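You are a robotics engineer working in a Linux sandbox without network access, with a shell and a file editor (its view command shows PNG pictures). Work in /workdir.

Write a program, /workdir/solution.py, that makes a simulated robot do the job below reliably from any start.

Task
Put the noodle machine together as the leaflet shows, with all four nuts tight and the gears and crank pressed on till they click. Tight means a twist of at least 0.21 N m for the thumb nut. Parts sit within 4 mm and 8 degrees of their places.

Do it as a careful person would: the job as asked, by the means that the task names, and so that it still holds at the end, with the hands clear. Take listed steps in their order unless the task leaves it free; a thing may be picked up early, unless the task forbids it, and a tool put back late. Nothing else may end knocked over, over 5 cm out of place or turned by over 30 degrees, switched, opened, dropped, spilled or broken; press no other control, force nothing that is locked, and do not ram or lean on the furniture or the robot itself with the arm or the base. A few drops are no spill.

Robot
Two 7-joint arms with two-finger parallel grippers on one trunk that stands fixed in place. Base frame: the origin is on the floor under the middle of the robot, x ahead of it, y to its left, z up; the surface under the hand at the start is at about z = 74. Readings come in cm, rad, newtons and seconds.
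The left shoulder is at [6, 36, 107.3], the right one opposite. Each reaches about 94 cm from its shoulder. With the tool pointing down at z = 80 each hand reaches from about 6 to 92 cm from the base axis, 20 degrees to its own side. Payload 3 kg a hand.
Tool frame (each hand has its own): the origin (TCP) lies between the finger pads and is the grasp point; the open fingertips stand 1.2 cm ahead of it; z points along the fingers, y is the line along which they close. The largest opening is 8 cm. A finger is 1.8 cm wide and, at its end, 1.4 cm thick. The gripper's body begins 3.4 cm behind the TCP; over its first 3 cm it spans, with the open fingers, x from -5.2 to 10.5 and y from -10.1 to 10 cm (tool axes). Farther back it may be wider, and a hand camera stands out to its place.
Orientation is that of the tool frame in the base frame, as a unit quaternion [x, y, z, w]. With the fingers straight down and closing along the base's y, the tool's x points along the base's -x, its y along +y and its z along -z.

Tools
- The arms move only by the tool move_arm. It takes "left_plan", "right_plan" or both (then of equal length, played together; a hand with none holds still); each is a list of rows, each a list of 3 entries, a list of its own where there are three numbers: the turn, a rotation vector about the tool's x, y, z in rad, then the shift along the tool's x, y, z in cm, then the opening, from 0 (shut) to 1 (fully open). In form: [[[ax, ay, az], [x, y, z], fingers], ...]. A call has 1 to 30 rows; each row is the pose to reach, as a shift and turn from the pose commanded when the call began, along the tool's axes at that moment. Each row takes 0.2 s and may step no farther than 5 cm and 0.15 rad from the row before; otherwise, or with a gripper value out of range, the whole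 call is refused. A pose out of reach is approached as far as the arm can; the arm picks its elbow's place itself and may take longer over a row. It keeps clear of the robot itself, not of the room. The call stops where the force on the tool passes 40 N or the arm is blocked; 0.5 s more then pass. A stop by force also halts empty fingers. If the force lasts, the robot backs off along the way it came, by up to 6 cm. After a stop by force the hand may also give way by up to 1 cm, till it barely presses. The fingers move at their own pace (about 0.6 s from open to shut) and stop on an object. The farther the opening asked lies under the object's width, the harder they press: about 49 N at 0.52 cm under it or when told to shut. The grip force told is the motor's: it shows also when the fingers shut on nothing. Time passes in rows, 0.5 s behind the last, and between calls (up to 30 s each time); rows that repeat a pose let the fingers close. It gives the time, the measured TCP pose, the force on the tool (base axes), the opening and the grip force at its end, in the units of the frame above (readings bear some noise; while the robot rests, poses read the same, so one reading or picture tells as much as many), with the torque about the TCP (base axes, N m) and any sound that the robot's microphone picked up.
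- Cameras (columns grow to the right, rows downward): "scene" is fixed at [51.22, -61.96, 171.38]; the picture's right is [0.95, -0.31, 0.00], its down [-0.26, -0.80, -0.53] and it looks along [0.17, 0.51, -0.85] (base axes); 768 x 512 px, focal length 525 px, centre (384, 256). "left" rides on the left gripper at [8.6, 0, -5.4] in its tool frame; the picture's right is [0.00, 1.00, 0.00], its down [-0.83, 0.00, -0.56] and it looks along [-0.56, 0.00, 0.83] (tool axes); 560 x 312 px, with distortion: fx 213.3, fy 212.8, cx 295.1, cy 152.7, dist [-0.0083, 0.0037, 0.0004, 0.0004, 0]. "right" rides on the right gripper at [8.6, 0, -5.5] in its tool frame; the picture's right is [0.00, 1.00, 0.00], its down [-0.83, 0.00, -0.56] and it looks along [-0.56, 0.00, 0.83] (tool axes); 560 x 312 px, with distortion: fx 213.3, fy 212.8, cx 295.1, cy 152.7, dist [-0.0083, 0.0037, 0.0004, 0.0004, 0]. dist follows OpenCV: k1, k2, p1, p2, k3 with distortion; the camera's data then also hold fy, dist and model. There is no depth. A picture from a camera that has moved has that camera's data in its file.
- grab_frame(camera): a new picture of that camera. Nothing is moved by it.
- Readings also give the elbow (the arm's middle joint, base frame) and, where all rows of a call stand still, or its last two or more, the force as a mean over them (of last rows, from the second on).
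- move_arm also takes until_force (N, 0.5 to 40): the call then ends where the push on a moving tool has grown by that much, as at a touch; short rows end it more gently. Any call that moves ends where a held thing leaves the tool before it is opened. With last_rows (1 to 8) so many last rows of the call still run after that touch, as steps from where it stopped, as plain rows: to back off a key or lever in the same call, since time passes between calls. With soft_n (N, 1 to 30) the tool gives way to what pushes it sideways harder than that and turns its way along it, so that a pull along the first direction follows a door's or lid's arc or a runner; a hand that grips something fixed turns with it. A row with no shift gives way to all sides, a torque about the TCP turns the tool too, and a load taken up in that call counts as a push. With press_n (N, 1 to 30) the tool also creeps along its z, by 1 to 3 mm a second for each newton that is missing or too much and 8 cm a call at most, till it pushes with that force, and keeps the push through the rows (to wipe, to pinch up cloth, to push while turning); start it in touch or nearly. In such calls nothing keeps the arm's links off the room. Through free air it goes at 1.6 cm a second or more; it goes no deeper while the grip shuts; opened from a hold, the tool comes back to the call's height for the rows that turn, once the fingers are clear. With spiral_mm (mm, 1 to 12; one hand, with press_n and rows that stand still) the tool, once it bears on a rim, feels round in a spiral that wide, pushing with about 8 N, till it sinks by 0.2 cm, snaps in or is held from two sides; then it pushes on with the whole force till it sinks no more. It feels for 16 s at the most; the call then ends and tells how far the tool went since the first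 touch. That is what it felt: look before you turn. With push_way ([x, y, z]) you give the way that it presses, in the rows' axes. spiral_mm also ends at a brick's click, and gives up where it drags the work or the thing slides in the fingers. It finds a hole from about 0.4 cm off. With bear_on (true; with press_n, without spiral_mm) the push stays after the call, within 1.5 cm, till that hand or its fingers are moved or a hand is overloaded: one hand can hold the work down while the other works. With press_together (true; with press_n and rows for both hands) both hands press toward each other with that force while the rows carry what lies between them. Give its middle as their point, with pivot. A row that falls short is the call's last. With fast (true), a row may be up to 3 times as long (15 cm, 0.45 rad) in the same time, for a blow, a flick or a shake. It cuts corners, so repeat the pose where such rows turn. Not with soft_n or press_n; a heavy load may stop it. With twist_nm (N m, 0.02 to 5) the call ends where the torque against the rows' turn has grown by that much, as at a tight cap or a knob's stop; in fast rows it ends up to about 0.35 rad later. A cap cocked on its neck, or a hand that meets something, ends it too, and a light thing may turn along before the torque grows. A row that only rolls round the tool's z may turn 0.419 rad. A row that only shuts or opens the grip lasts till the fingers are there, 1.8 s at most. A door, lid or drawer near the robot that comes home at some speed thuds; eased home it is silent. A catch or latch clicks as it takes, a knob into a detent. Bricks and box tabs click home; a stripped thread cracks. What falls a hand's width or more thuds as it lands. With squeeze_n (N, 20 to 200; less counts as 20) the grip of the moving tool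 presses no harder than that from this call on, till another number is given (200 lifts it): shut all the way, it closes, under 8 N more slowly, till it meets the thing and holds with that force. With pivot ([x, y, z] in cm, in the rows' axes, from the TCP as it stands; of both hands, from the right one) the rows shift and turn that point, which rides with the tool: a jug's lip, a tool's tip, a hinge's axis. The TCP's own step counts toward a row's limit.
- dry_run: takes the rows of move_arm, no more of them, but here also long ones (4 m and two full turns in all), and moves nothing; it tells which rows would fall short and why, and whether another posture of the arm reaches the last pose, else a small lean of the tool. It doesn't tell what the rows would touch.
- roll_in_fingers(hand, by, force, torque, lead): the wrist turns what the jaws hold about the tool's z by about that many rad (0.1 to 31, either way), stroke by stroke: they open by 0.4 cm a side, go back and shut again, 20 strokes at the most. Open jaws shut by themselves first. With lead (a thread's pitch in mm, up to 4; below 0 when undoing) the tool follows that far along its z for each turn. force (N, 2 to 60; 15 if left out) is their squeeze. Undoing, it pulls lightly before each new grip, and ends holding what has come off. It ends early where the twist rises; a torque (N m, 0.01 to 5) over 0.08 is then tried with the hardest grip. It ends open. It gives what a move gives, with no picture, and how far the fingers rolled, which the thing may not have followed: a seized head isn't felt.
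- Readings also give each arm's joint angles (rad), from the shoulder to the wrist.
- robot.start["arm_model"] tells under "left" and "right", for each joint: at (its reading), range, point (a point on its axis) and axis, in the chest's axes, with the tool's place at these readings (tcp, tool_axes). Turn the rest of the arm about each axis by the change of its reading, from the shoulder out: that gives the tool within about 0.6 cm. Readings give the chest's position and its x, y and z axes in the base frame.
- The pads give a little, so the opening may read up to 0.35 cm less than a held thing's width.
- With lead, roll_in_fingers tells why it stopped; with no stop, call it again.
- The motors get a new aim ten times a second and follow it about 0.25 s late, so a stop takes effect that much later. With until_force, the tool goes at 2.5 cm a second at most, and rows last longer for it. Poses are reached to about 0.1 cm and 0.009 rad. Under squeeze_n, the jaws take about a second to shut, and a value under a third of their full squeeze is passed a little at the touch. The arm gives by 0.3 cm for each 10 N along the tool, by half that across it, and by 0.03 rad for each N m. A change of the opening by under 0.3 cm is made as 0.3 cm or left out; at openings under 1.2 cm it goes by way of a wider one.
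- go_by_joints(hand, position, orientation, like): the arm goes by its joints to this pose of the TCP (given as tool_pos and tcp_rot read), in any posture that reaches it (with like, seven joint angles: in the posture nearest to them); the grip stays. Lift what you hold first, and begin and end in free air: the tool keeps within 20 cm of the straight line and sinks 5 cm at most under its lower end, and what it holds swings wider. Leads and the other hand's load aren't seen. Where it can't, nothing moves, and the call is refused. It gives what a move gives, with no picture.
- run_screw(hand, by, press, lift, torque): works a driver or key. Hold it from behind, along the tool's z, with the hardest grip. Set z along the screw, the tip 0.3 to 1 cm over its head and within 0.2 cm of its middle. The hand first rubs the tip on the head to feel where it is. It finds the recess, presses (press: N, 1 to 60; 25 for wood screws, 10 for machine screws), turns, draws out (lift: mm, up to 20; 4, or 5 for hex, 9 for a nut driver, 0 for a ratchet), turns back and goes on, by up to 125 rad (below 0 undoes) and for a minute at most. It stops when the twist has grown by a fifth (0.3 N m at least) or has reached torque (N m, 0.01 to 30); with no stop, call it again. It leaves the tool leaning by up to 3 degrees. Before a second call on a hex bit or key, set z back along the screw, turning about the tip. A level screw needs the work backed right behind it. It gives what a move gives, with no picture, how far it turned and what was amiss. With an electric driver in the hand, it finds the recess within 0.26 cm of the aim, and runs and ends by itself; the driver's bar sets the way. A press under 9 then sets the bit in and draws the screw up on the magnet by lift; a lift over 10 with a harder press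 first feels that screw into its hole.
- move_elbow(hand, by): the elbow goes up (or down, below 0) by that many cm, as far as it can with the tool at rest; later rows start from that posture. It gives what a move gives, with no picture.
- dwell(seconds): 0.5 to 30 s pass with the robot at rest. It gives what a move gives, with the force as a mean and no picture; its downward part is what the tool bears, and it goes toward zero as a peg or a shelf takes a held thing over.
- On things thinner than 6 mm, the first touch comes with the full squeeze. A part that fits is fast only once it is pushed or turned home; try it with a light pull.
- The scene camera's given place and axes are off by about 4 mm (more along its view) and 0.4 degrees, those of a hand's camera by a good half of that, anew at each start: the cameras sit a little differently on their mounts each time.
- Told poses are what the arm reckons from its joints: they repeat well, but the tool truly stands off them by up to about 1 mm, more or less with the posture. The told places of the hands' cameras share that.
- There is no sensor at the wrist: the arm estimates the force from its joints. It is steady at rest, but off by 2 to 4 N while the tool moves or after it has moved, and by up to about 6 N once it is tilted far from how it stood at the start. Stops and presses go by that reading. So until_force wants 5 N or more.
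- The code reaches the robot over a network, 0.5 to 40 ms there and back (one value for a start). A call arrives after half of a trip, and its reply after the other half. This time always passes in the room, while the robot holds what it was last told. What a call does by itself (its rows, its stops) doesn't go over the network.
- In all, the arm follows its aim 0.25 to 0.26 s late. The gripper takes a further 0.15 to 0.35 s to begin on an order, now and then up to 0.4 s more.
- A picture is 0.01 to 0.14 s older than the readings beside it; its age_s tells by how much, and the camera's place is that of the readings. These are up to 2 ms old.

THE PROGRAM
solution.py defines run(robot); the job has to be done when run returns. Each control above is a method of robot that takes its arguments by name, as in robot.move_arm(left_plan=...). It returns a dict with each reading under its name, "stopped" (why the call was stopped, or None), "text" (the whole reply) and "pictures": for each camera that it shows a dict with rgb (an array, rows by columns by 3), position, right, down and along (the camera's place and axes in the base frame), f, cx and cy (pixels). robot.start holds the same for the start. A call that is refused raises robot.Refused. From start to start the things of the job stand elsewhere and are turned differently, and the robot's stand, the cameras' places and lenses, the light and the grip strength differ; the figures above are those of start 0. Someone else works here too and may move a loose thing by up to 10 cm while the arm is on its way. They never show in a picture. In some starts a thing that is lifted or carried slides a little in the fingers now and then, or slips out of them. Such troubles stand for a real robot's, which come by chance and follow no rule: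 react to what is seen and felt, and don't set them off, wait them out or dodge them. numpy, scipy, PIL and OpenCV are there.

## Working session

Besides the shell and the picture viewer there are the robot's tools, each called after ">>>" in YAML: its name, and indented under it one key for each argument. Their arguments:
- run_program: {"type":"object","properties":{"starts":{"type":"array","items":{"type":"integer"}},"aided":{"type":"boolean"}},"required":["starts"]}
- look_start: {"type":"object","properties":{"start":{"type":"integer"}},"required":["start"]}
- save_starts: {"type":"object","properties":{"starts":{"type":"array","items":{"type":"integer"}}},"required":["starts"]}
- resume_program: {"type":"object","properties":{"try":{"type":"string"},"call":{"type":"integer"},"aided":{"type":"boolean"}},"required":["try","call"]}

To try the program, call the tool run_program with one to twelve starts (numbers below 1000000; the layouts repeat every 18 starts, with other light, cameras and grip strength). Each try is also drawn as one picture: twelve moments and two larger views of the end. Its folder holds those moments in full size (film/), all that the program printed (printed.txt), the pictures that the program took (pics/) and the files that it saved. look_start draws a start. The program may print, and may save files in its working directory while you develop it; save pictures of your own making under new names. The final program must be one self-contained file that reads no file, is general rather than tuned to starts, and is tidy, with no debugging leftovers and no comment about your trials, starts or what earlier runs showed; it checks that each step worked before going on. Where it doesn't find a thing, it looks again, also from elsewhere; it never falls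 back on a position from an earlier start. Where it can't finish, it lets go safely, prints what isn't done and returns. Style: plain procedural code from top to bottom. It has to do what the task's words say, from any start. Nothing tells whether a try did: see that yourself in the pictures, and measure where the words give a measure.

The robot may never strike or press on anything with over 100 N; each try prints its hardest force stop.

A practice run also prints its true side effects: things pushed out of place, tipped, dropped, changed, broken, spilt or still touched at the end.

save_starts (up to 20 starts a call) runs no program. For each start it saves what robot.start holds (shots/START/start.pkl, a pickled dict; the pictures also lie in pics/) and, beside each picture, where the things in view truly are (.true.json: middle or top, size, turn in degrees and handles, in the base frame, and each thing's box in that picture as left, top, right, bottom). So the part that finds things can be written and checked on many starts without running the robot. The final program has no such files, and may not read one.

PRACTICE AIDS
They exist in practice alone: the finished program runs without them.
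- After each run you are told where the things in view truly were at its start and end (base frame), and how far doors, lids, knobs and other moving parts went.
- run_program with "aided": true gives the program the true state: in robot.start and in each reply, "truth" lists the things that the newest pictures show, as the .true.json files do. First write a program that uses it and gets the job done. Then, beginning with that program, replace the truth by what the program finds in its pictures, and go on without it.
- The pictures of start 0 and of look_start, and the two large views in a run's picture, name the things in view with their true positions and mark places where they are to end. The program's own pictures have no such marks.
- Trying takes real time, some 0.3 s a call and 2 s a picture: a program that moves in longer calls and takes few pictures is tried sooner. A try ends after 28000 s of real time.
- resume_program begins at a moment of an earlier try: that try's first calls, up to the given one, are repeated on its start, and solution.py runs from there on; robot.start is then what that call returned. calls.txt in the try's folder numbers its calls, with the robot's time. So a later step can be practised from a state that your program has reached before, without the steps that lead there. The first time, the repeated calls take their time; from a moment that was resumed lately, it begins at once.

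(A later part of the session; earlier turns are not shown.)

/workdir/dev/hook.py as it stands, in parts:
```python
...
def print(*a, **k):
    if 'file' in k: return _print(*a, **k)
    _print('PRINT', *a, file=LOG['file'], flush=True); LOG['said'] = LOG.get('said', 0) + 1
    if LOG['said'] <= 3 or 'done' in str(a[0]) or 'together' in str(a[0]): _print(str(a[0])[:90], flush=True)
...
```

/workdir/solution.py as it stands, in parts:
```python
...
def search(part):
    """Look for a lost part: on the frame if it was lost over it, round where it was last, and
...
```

View /workdir/pics/b.png

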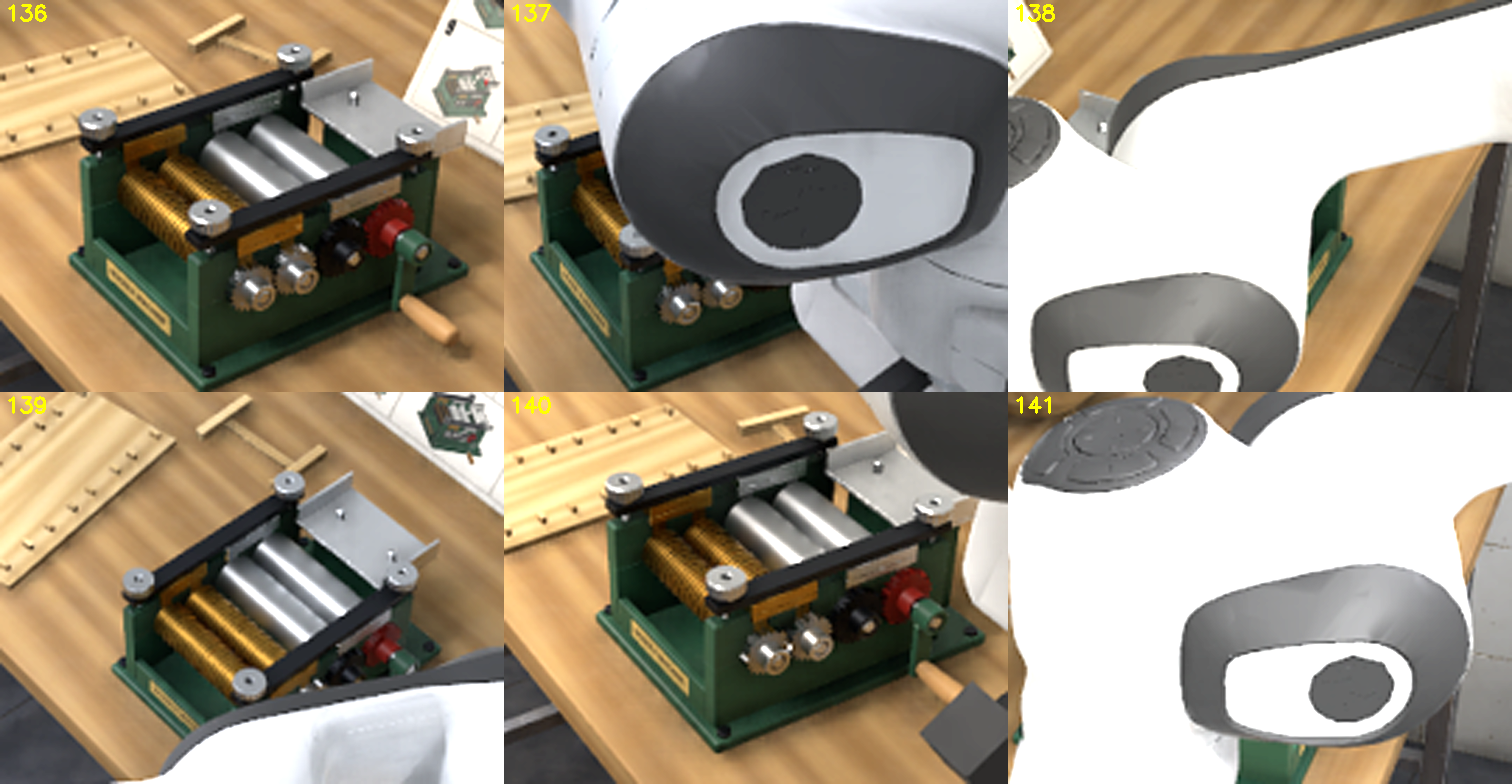

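View /workdir/pics/a.png

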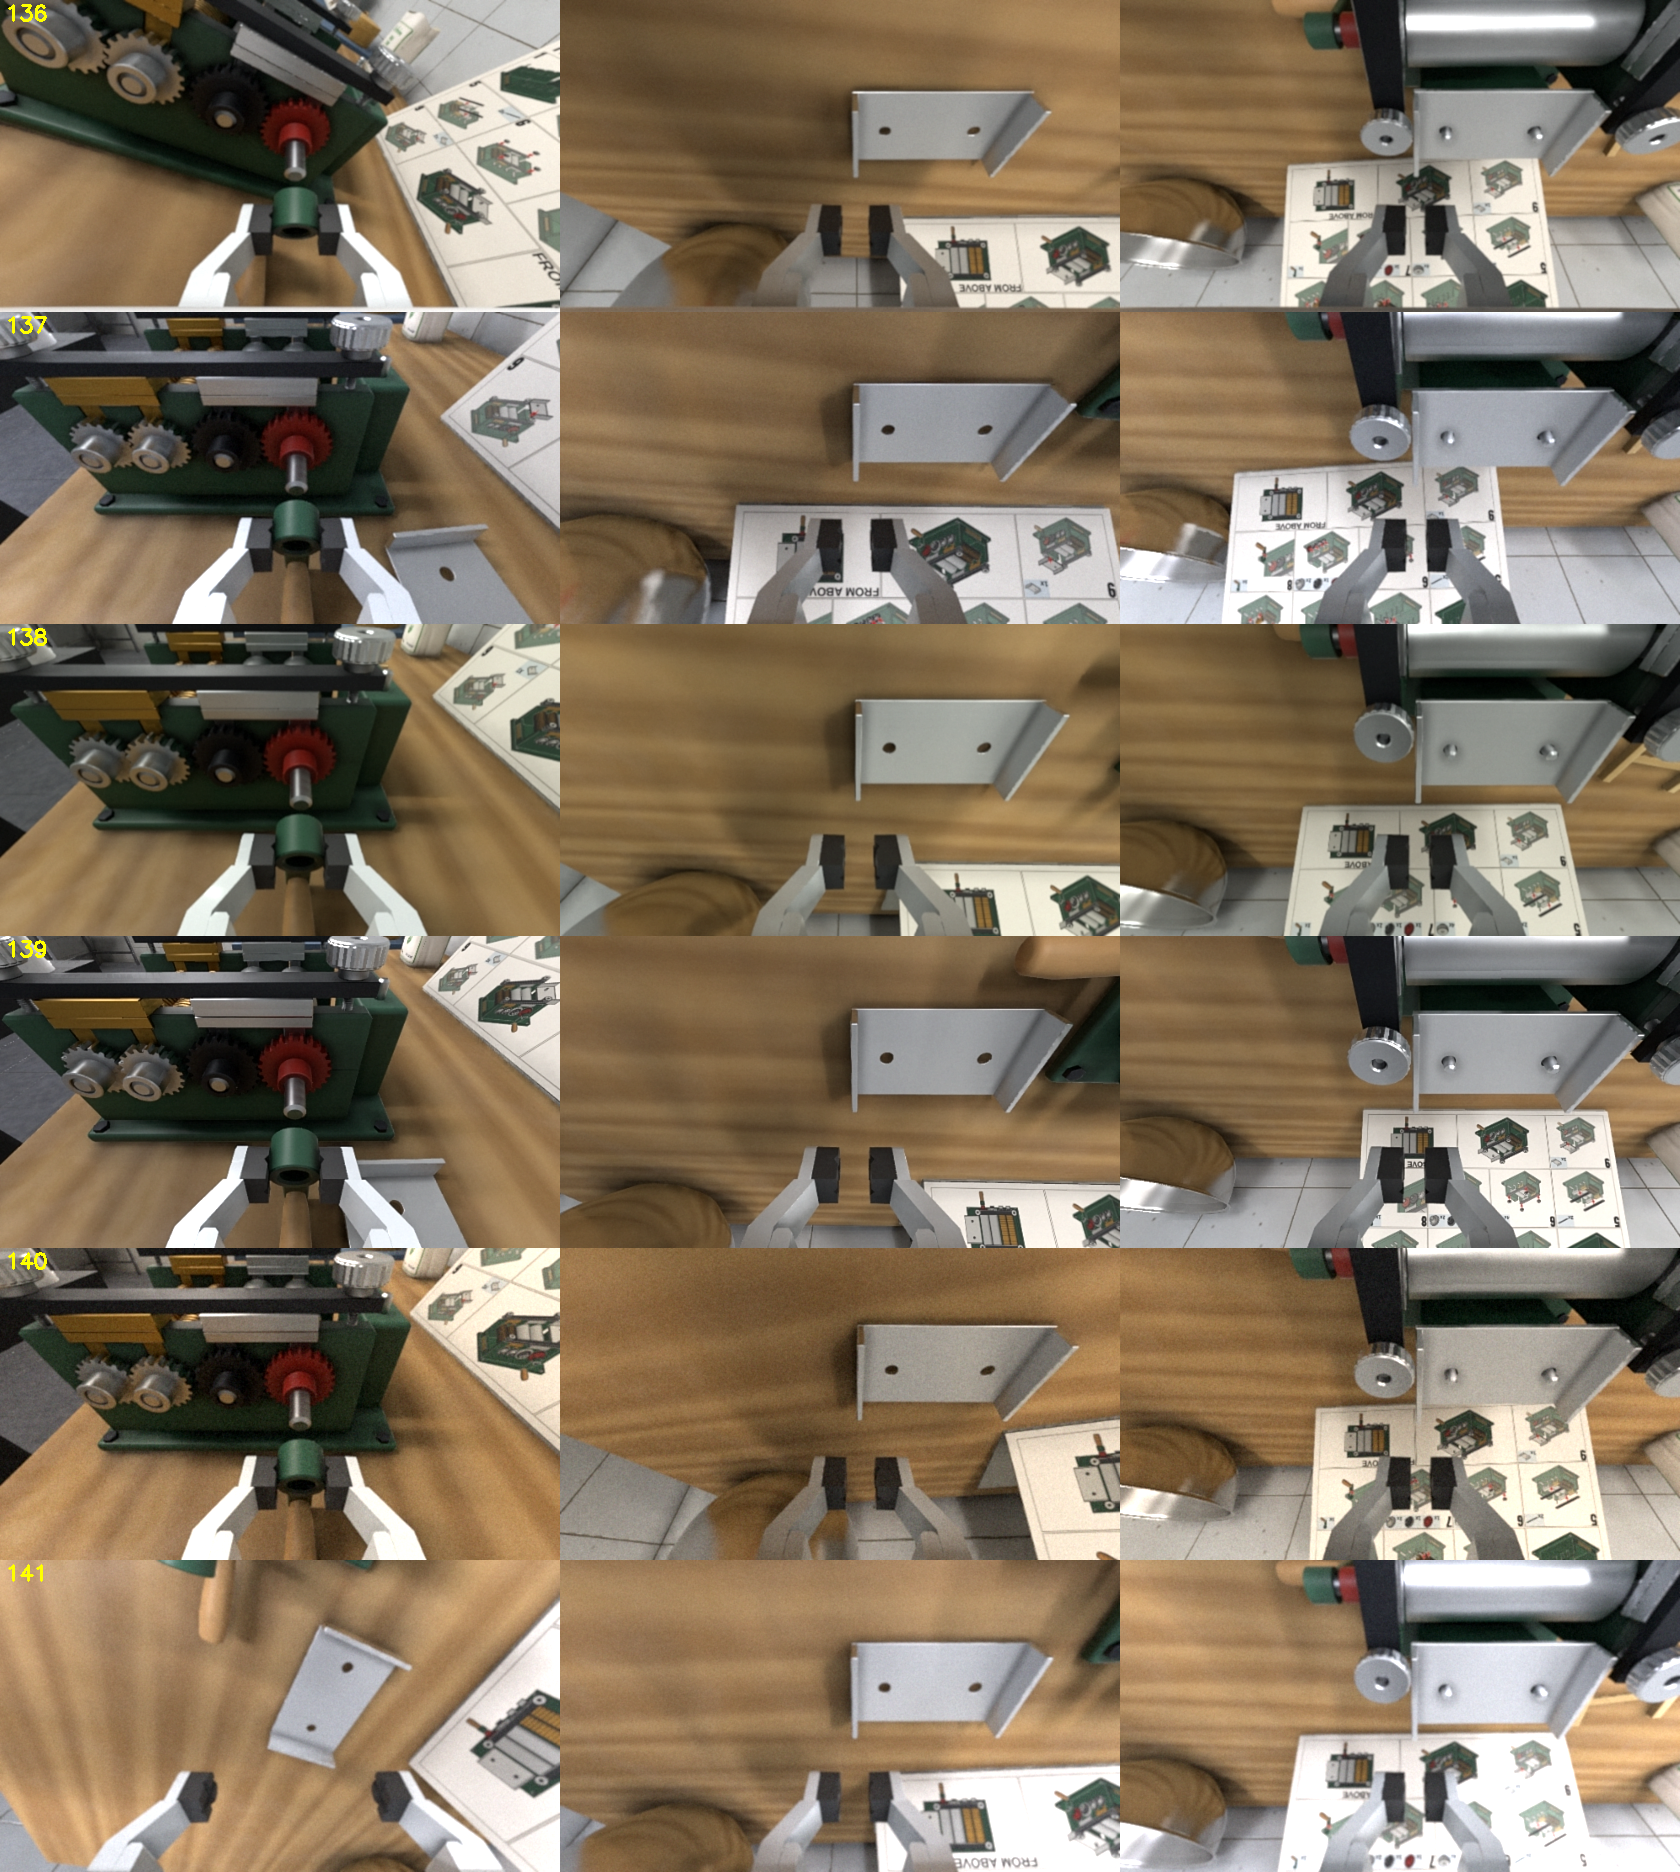

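```bash
cd /workdir; cat dev/mo.py; cat dev/rp.py | head -40; for r in 040_start138 040_start141 040_start136; do ls runs/$r/pics/*.png | xargs -n1 basename | tr '\n' ' ' | sed 's/.png//g; s/_right/r/g; s/_left/l/g'; echo; done
```

```text
import sys,glob,cv2,numpy as np
run,idx,nc=sys.argv[1],eval(sys.argv[2]),int(sys.argv[3])
ims=[]
for k in idx:
    f=glob.glob(f'/workdir/runs/{run}/pics/{k:03d}_*.png')[0]; im=cv2.imread(f); im=cv2.resize(im,(560,312)); cv2.putText(im,f.split('/')[-1],(5,18),0,0.6,(0,255,255),1); ims.append(im)
while len(ims)%nc: ims.append(ims[0]*0)
cv2.imwrite('/workdir/pics/a.png',np.vstack([np.hstack(ims[i:i+nc]) for i in range(0,len(ims),nc)]))
"""pictures of a plain run, from its pics folder"""
from ot import *
import glob,sol
def shot(run,k):
    f=glob.glob(f'/workdir/runs/{run}/pics/{k:03d}_*.png')[0];c=json.load(open(f[:-3]+'json'));c['rgb']=cv2.imread(f)[...,::-1];return f.split('_')[-1][:-4],c
def pic(run,k,lenses,opening=8):
    h,c=shot(run,k);R=Rotation.from_matrix(np.c_[c['right'],c['down'],c['along']]).as_matrix()@LENS[:3,:3].T
    return make_picture(c,np.array(c['position'])-R@np.array([8.6,0,-5.4 if h=='left' else -5.5]),opening,lenses[h])
def survey_of(run):
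    lenses={h:dict(mount=CAMERAS[h]) for h in SHOULDERS};ks=sorted(int(f.split('/')[-1][:3]) for f in glob.glob(f'/workdir/runs/{run}/pics/*.png'))[3:]
    for h,kk in (('right',ks[:9]),('left',ks[9:18])):
        views=[pic(run,k,lenses) for k in kk];lenses[h]['mount']=find_mount(views[:4]);frame,m=calibrate(views,guess_frame([views[0],views[3]],shift(70,0,74)))
    return lenses,frame
if __name__=='__main__':
    run='035_start101';lenses,frame=survey_of(run);print(six(frame))
    ps=[pic(run,k,lenses) for k in (73,75,78)];t=time.time()
    bl=[moved(frame,FRAME['solids']),box((55,83),(9,32),(74,80))[None]]
    f=identify_tumbled('drive roller',ps,frame[:3,3],bl);print(time.time()-t)
    for m,k,T in f: print(round(m,2),T[:3,3].round(1),T[:3,2].round(2))
000l 000r 000_scene 004r 006r 008r 011r 013r 016r 018r 021r 025r 030l 033l 035l 038l 040l 043l 045l 048l 052l 056l 059l 061l 064l 068l 077l 084l 087l 095l 102l 105l 113l 120l 124l 133l 140l 142l 144l 147l 149l 156r 166r 168r 171r 173r 175r 177r 185l 193l 200l 204r 213r 220r 223r 230r 238r 247r 260l 266l 273r 280r 287r 292l 300l 307l 311l 318l 322l 324l 326l 328l 330l 333l 336l 343l 347l 350l 352l 354l 356l 358l 360l 368l 375l 380r 387r 397l 405l 423l 428r 436r 454r 457r 463r 480r 483r 489r 496r 503r 520r 607r 615r 628r 635r 648r 655r 670r 678r 690r 697r 710r 716r 722r 
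000l 000r 000_scene 004r 006r 008r 011r 013r 016r 018r 021r 025r 030l 033l 035l 038l 040l 043l 045l 048l 052l 056l 059l 061l 064l 068l 075l 083l 085l 093l 100l 102l 110l 117l 120l 128l 135l 137l 139l 142l 144l 151r 160r 166r 169r 173r 175r 177r 180r 182r 184r 186r 195r 203r 206r 212r 220r 228r 234r 236r 243r 252r 258r 266r 272r 279r 284l 292l 298l 301l 308l 315l 320l 328l 334r 340r 351l 358l 376l 381r 388r 406r 408r 414r 431r 435r 441r 458r 544r 551r 566r 573r 589r 596r 608r 615r 629r 636r 649r 658r 660r 662r 664r 666r 668r 670r 676r 682r 
000l 000r 000_scene 004r 006r 008r 011r 013r 016r 018r 021r 025r 030l 033l 035l 038l 040l 043l 045l 048l 052l 056l 059l 061l 064l 068l 077l 084l 087l 095l 102l 105l 113l 120l 124l 133l 140l 142l 145l 147l 149l 153l 162l 170l 172l 180l 186l 192r 199r 206r 214r 221r 223r 231r 237r 244l 251l 259l 262l 269l 273l 275l 277l 279l 281l 283l 286l 293l 301l 304l 311l 330l 335r 340r 342r 344r 346r 349r 351r 354r 361r 379r 382r 390r 409r 412r 419r 436r 530r 537r 554r 561r 576r 583r 596r 604r 617r 624r 629r 647r 654r 661r 
```

```bash
cd /workdir; python3 dev/mo.py 040_start138 "[423,607,615,311,318,322,333,336,343,347,350,368]" 3; cp pics/a.png pics/b.png; python3 dev/mo.py 040_start141 "[636,682]" 2; cp pics/a.png pics/c.png;  python3 dev/mo.py 040_start136 "[244,251,259,262,269,273,279,283,286]" 3
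```

```text
(no output)
```

View /workdir/pics/b.png

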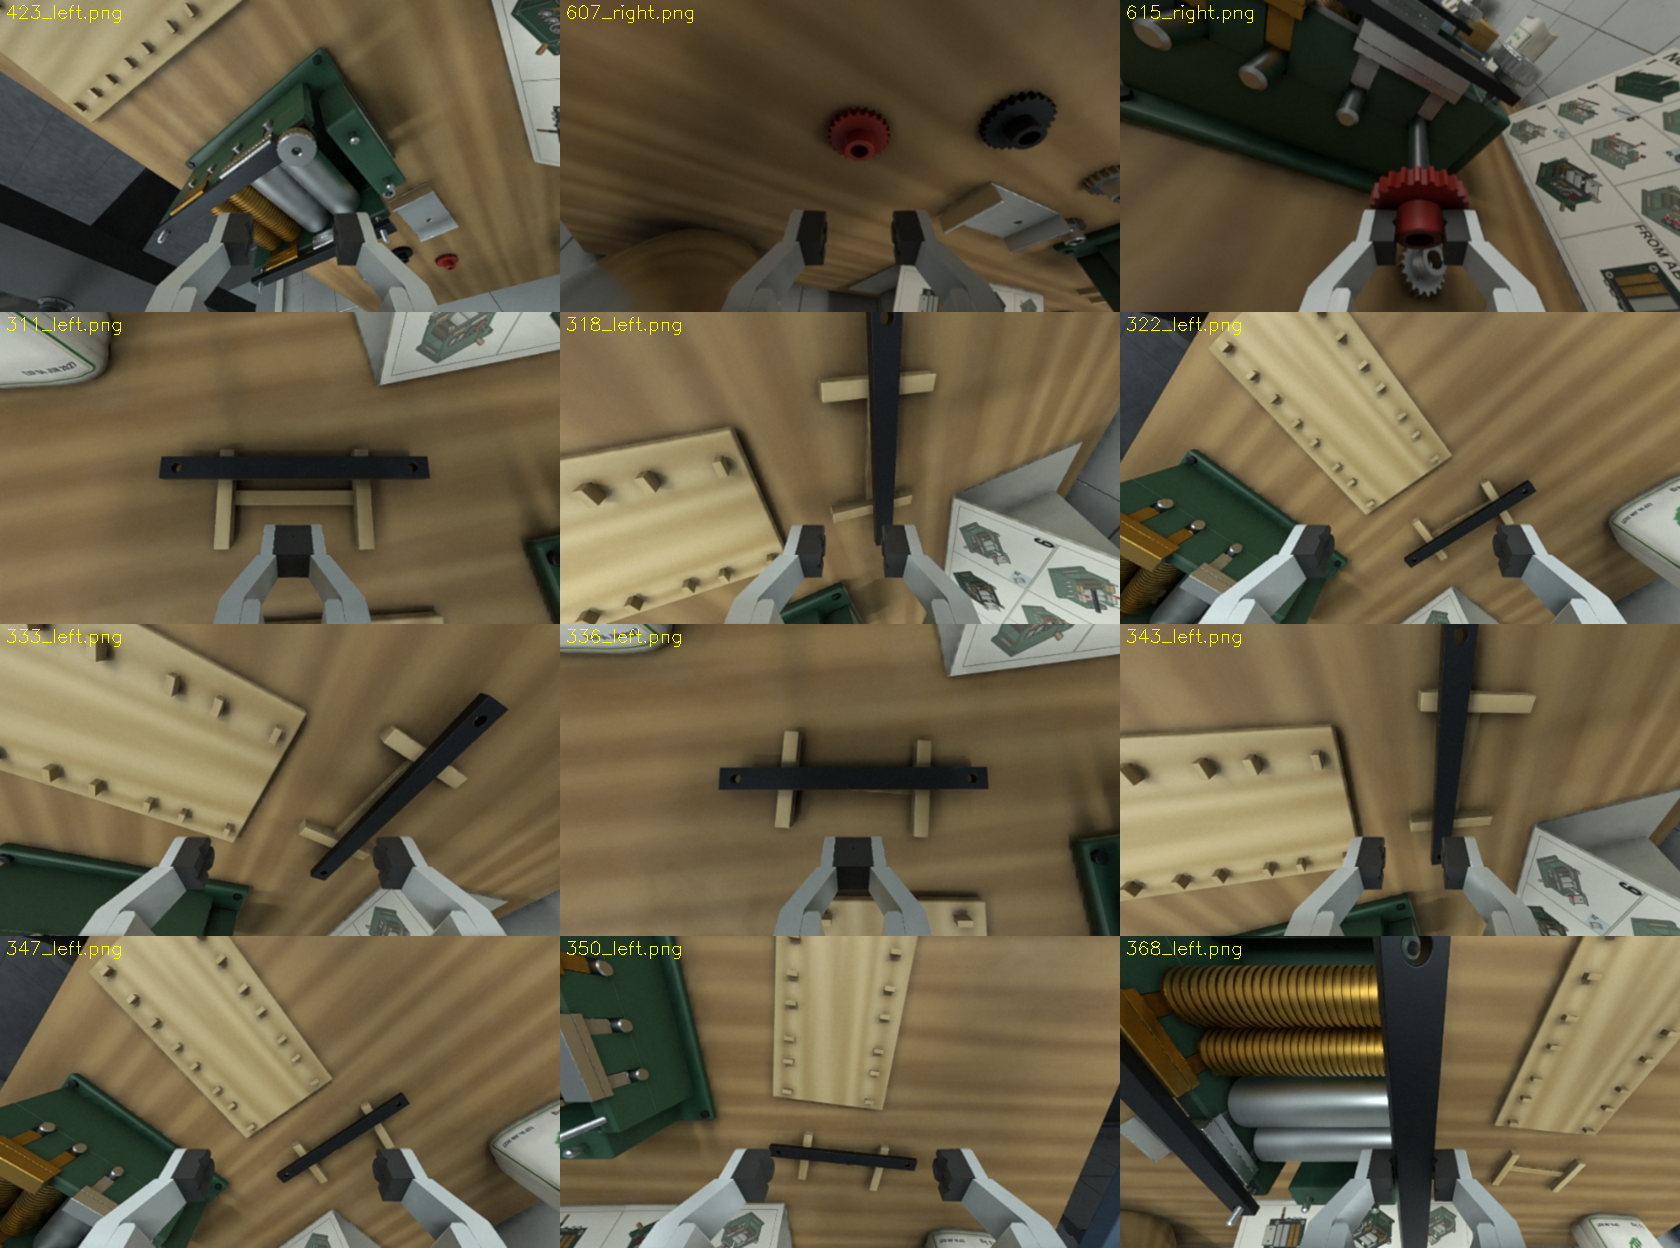

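View /workdir/pics/c.png

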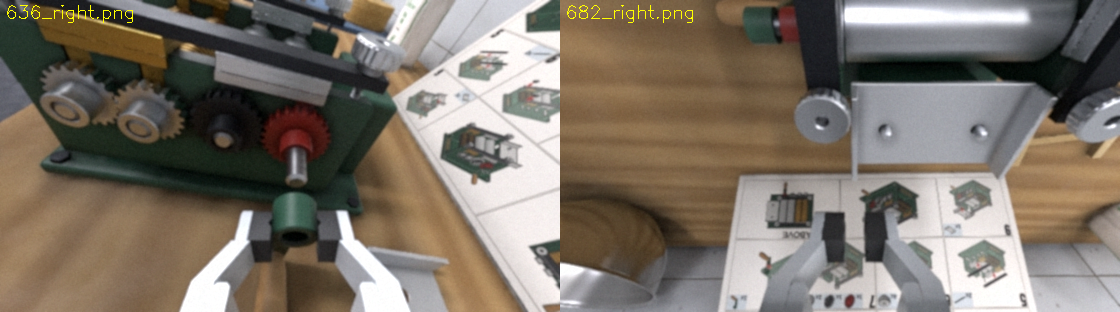

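View /workdir/pics/a.png

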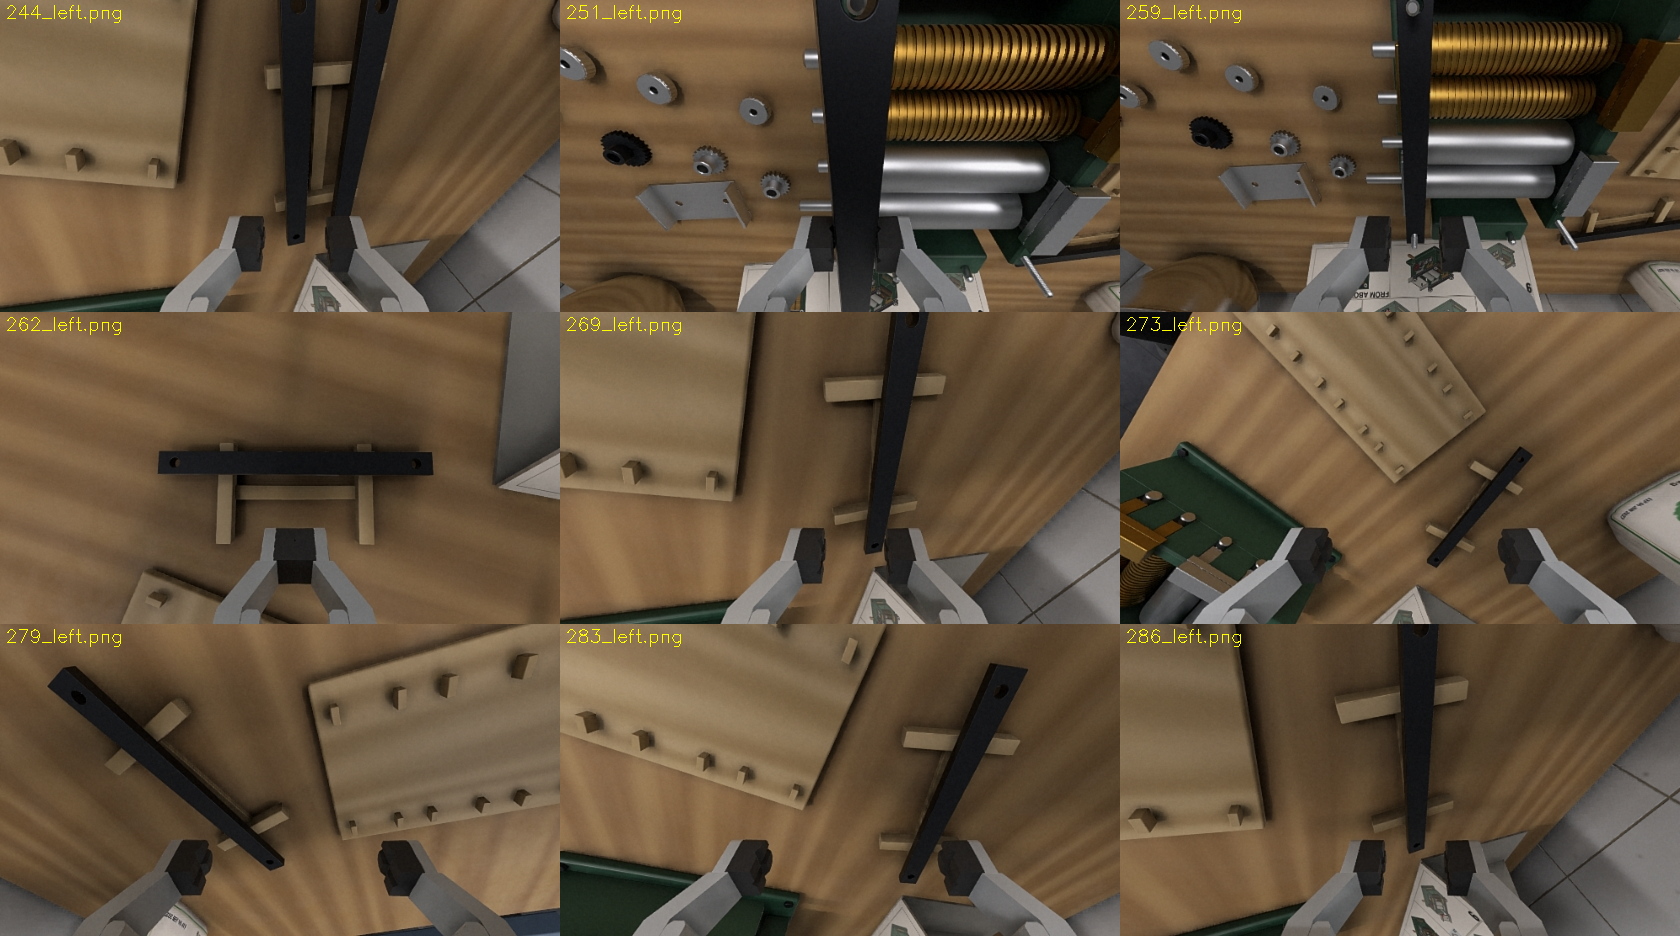

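```bash
cd /workdir; python3 dev/mo.py 040_start138 "[436,454,457,520,697,635]" 3; python3 - <<'E'
import cv2,glob,numpy as np
a=cv2.imread('/workdir/pics/a.png')
fs=sorted(glob.glob('/workdir/runs/040_start138/film/*.png'))[-4:-1]
b=np.hstack([cv2.resize(cv2.imread(f)[100:256,210:490],(560,312),interpolation=cv2.INTER_CUBIC) for f in fs])
cv2.imwrite('/workdir/pics/a.png',np.vstack([a,b]));print(fs)
E
cat runs/039_start134/printed.txt | cut -c1-160; grep -v -E "move_arm$|grab_frame$" runs/039_start134/calls.txt | grep -v roll_in | head -30;  ls runs/039_start134/pics/*.png | xargs -n1 basename | tr '\n' ' ' | sed 's/.png//g; s/_right/r/g; s/_left/l/g'
```

```text
['/workdir/runs/040_start138/film/08_1201s.png', '/workdir/runs/040_start138/film/09_1502s.png', '/workdir/runs/040_start138/film/10_1901s.png']
grooved roller: stopped in row 7 (left hand): the held thing left the tool; the commanded pose is now the measured one
grooved roller: stopped in row 5 (left hand): the held thing left the tool; the commanded pose is now the measured one
short keeper: stopped in row 7 (right hand): the held thing left the tool; the commanded pose is now the measured one
short keeper: it is not where it was
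short keeper: the hands cannot meet
strap: it is not where it was
chute: stopped in row 6 (right hand): the held thing left the tool; the commanded pose is now the measured one
chute: stopped in row 10 (right hand): the held thing left the tool; the commanded pose is now the measured one
chute: stopped in row 5 (right hand): the held thing left the tool; the commanded pose is now the measured one
the noodle machine is put together
261 541.8 s dry_run
262 541.9 s dry_run
263 542.0 s dry_run
264 542.1 s dry_run
265 542.2 s dry_run
280 574.8 s dry_run
294 609.6 s go_by_joints
307 638.0 s go_by_joints
000l 000r 000_scene 004r 006r 008r 011r 013r 016r 018r 021r 025r 030l 033l 035l 038l 040l 043l 045l 048l 052l 056l 059l 061l 064l 068l 075l 083l 085l 093l 100l 102l 111l 118l 120l 132l 134l 136l 138l 141l 143l 145l 155l 157l 159l 161l 163l 166l 168l 177l 184l 186l 188l 190l 193l 198r 208r 210r 213r 215r 217r 219r 223r 228r 230r 232r 235r 237r 239r 242r 250r 258r 266r 273r 275r 283r 289r 295r 298r 310r 318r 325r 341l 349l 355r 362r 369r 374l 381l 388l 391l 397l 401l 404l 406l 408l 410l 412l 414l 421l 429l 434r 440r 451l 458l 478l 483r 490r 508r 510r 516r 533r 535r 541r 558r 647r 655r 670r 677r 690r 697r 710r 718r 735r 742r 759r 768r 770r 772r 774r 776r 778r 780r 789r 791r 793r 795r 797r 799r 801r 809r 811r 813r 815r 817r 819r 821r 828r 834r 
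```

View /workdir/pics/a.png

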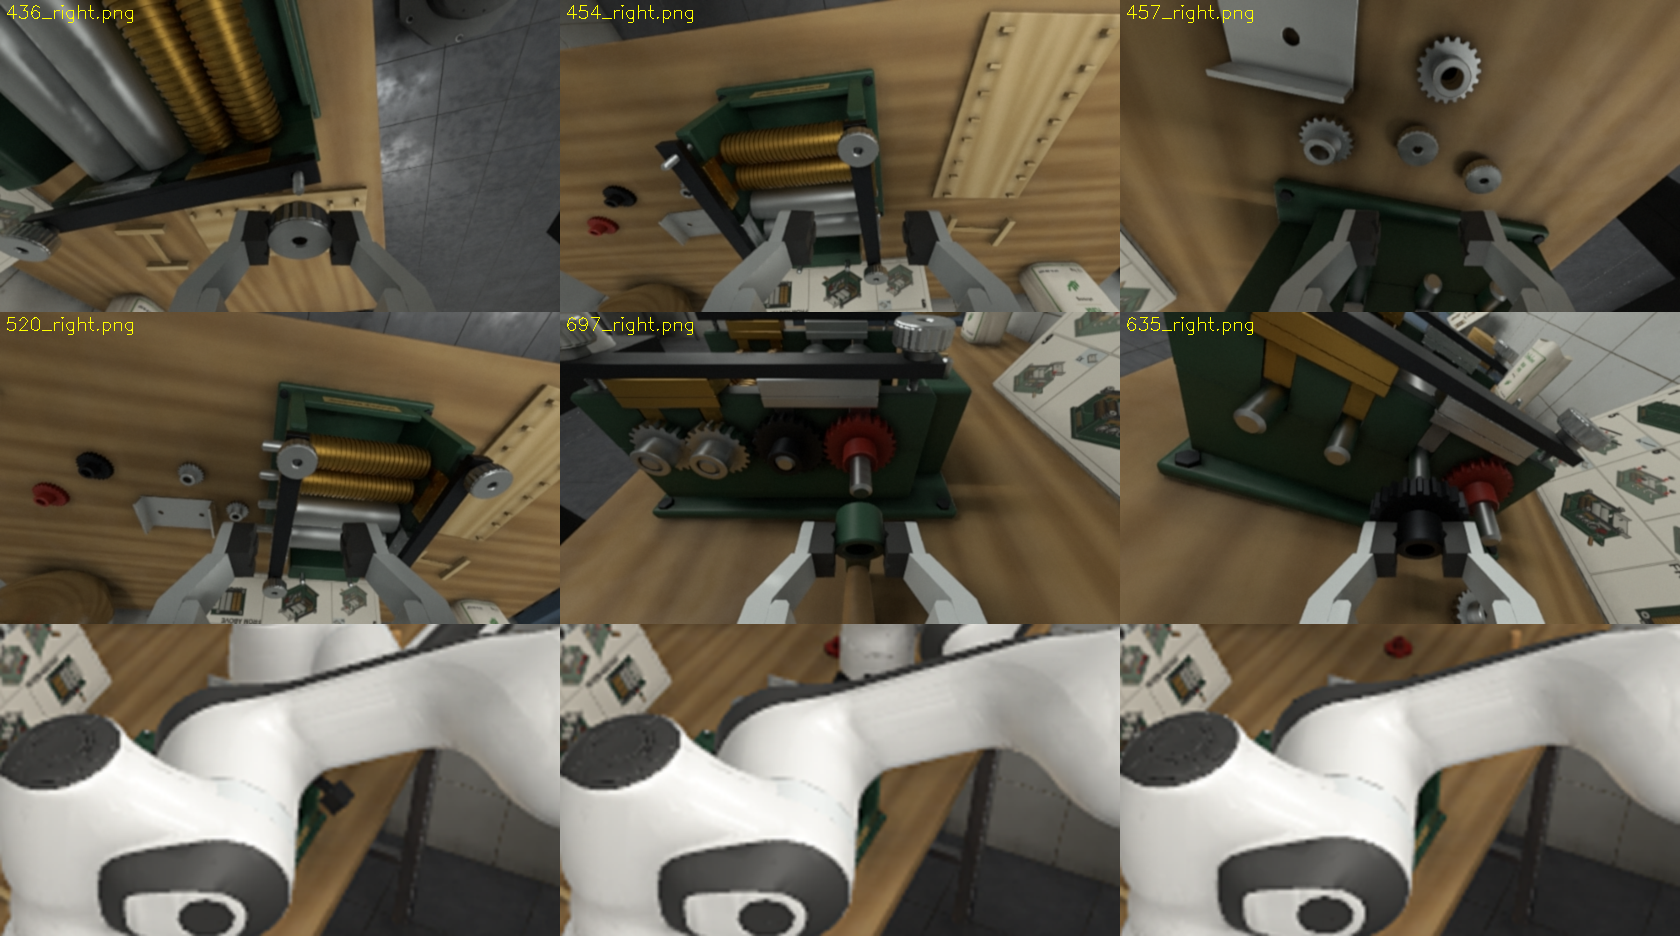

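```bash
cd /workdir; cmp solution.py dev/final_039.py && echo same; python3 -m pyflakes solution.py 2>&1 | head; python3 - <<'E'
import ast,re
s=open('/workdir/solution.py').read();t=ast.parse(s)
names=[n.name for n in t.body if isinstance(n,(ast.FunctionDef,ast.ClassDef))]+[x.id for n in t.body if isinstance(n,ast.Assign) for tt in n.targets for x in ast.walk(tt) if isinstance(x,ast.Name)]
print('unused:',[n for n in names if len(re.findall(r'\b'+n+r'\b',s))<2])
print('dupes:',[n for n in set(names) if names.count(n)>1])
for f in ast.walk(t):
    if isinstance(f,ast.FunctionDef):
        st={x.id for x in ast.walk(f) if isinstance(x,ast.Name) and isinstance(x.ctx,ast.Store)};ld={x.id for x in ast.walk(f) if isinstance(x,ast.Name) and isinstance(x.ctx,ast.Load)}
        args={a.arg for a in f.args.args}
        u=(st|args)-ld-{'_'}
        if u: print(f.name,u)
print([l for l in s.split('\n') if re.search(r'open\(|pickle|truth|sleep|dwell|start \d|trial|debug',l)])
E
sed -n 1,200p solution.py
```

```text
same
python3.13: No module named pyflakes
unused: []
dupes: []
[]
"""Put the noodle machine together.

Every part is modelled as a few boxes and rods. The hand cameras find the parts by colour and
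fit the models to their edges. Each part is then picked, measured in the fingers, felt into its
seat and looked at again. Lengths are in cm and angles in degrees; poses are 4 x 4 matrices.
"""
import re
from collections import Counter
from itertools import islice

import cv2
import numpy as np
from scipy.ndimage import map_coordinates, maximum_filter1d
from scipy.spatial.transform import Rotation


# ------------------------------------------------------------------ poses

def pose(position=(0, 0, 0), rotation=np.eye(3)):
    T = np.eye(4)
    T[:3, :3], T[:3, 3] = rotation, position
    return T


def shift(x=0, y=0, z=0):
    return pose((x, y, z))


def spin(axis, degrees):
    return pose(rotation=Rotation.from_euler(axis, degrees, degrees=True).as_matrix())


def nudge(step):
    """The pose for a shift and a rotation vector in rad, given as six numbers."""
    return pose(step[:3], Rotation.from_rotvec(step[3:]).as_matrix())


def rotvec(T):
    return Rotation.from_matrix(T[:3, :3]).as_rotvec()


def inverse(T):
    return pose(-T[:3, :3].T @ T[:3, 3], T[:3, :3].T)


def apply(T, points):
    return np.asarray(points, float) @ T[:3, :3].T + T[:3, 3]


def unit(v):
    return v / np.maximum(np.linalg.norm(v, axis=-1, keepdims=True), 1e-9)


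def apart(A, B):
    """Distance and angle between two poses."""
    return np.linalg.norm(A[:3, 3] - B[:3, 3]), np.degrees(np.linalg.norm(rotvec(inverse(A) @ B)))


def lattice(*axes):
    return np.stack(np.meshgrid(*axes, indexing='ij'), -1).reshape(-1, len(axes))


# ------------------------------------------------------------------ solids
# A solid is a row of 16 numbers: centre, rotation, half sizes, and 1 for a rod along its z.

def box(x, y, z):
    low, high = np.sort([x, y, z], axis=1).T
    return np.r_[(low + high) / 2, np.eye(3).ravel(), (high - low) / 2, 0]


def rod(radius, z, x=0, y=0):
    return np.r_[x, y, np.mean(z), np.eye(3).ravel(), radius, radius, np.ptp(z) / 2, 1]


def span(half, middle=0):
    return middle - half, middle + half


def moved(T, solids):
    solids = np.array(solids, ndmin=2)
    solids[:, :3] = apply(T, solids[:, :3])
    solids[:, 3:12] = (T[:3, :3] @ solids[:, 3:12].reshape(-1, 3, 3)).reshape(-1, 9)
    return solids


def place_of(solid):
    return pose(solid[:3], solid[3:12].reshape(3, 3))


def seen_from(solids, points):
    """The points in the own axes of each solid."""
    return (points[None] - solids[:, None, :3]) @ solids[:, 3:12].reshape(-1, 3, 3)


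def distance(solids, points):
    """Signed distance of each point from the nearest solid."""
    local = seen_from(solids, points)
    out = np.abs(local) - solids[:, None, 12:15]
    rods = solids[:, 15] > 0
    out[rods, :, 0] = np.hypot(local[rods, :, 0], local[rods, :, 1]) - solids[rods, 12:13]
    out[rods, :, 1] = -99
    return (np.linalg.norm(np.maximum(out, 0), axis=2) + np.minimum(out.max(2), 0)).min(0)


def hidden(solids, eye, points, grow):
    """Which points the solids, grown by a margin, hide from the eye."""
    start = seen_from(solids, eye[None])
    ray = seen_from(solids, points) - start + 1e-9
    half = solids[:, None, 12:15] + grow
    a, b = (-half - start) / ray, (half - start) / ray
    near, far = np.minimum(a, b).max(2), np.maximum(a, b).min(2)
    rods = solids[:, 15] > 0
    start, ray = start[rods, :, :2], ray[rods, :, :2]
    A, B = (ray * ray).sum(2), (ray * start).sum(2)
    root = np.sqrt(np.maximum(B * B - A * ((start * start).sum(2) - half[rods, :, 0] ** 2), 0))
    near[rods] = np.maximum(near[rods], (-B - root) / A)
    far[rods] = np.minimum(far[rods], (-B + root) / A)
    return ((near < far) & (near < 1) & (far > 0)).any(0)


def skin(solids, spacing):
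    """Points all over the surface of the solids."""
    points = []
    for solid in solids:
        p = lattice(*[np.linspace(-1, 1, int(2 * half / spacing) + 2) for half in solid[12:15]])
        p = p[np.abs(p).max(1) == 1]
        if solid[15]:
            p[:, :2] = unit(p[:, :2]) * np.abs(p[:, :2]).max(1, keepdims=True)
        points.append(apply(place_of(solid), p * solid[12:15]))
    points = np.vstack(points)
    return points[distance(solids, points) > -0.01]


# ------------------------------------------------------------------ edges
# An edge sample is a row of 6 numbers: a point and the direction of the edge there.

def line(start, end, spacing=0.3):
    start, end = np.array(start, float), np.array(end, float)
    count = max(1, int(np.linalg.norm(end - start) / spacing))
    steps = np.arange(1, count + 1)[:, None] / (count + 1)
    return np.c_[start + steps * (end - start), np.tile(unit(end - start), (count, 1))]


def ring(radius, z, x=0, y=0):
    angles = np.linspace(0, 2 * np.pi, int(8 + 14 * radius), endpoint=False)
    c, s = np.cos(angles), np.sin(angles)
    return np.c_[x + radius * c, y + radius * s, z + 0 * c, -s, c, 0 * c]


def moved_edges(T, edges):
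    return np.c_[apply(T, edges[:, :3]), edges[:, 3:] @ T[:3, :3].T]


def sharp_edges(solids):
    """The edges of the solids that stand free of the other solids."""
    found = []
    for index, solid in enumerate(solids):
        half = solid[12:15]
        if solid[15]:
            edges = [ring(half[0], z) for z in span(half[2])]
        else:
            corners = lattice(*[(-1, 1)] * 3)
            edges = [line(a * half, b * half) for a in corners for b in corners
                     if (a != b).sum() == 1 and a.sum() < b.sum()]
        edges = moved_edges(place_of(solid), np.vstack(edges))
        if len(solids) > 1:
            edges = edges[distance(np.delete(solids, index, 0), edges[:, :3]) > 0.03]
        found.append(edges)
    return np.vstack(found)


def outline(model, eye):
    """The edges of a model, with the flanks of its rods as they show from the eye."""
    edges = [model['edges']]
    for solid in model['rods']:
        radius, half = solid[12], solid[14]
        x, y, _ = apply(inverse(place_of(solid)), eye)
        for side in (-1, 1):
            angle = np.arctan2(y, x) + side * np.arccos(radius / max(np.hypot(x, y), radius))
            at = radius * np.cos(angle), radius * np.sin(angle)
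            edges.append(moved_edges(place_of(solid), line((*at, -half), (*at, half))))
    return np.vstack(edges)


# ------------------------------------------------------------------ the things

SIDES = (-1, 1)
DOWN = spin('y', 180)                    # the tool points down, its camera toward the robot
SLOTS = (-6.67, -2.96, 1.59, 6.19)       # along the frame, from the front
WALL, STUD = 7.49, 9.31                  # the studs stand at (+-STUD, +-WALL) of the frame
LYING = spin('x', 90)                    # a roller's z, its long end, points to the right
ROUND = [spin('z', angle) for angle in range(0, 360, 15)]
TWO_WAYS = [np.eye(4), spin('z', 180)]


def resting(surface, tip):
    """The pose of a part that stands on the origin, tipped in a given way."""
    points = apply(tip, surface)
    return pose(-np.r_[points.mean(0)[:2], points[:, 2].min()]) @ tip
```

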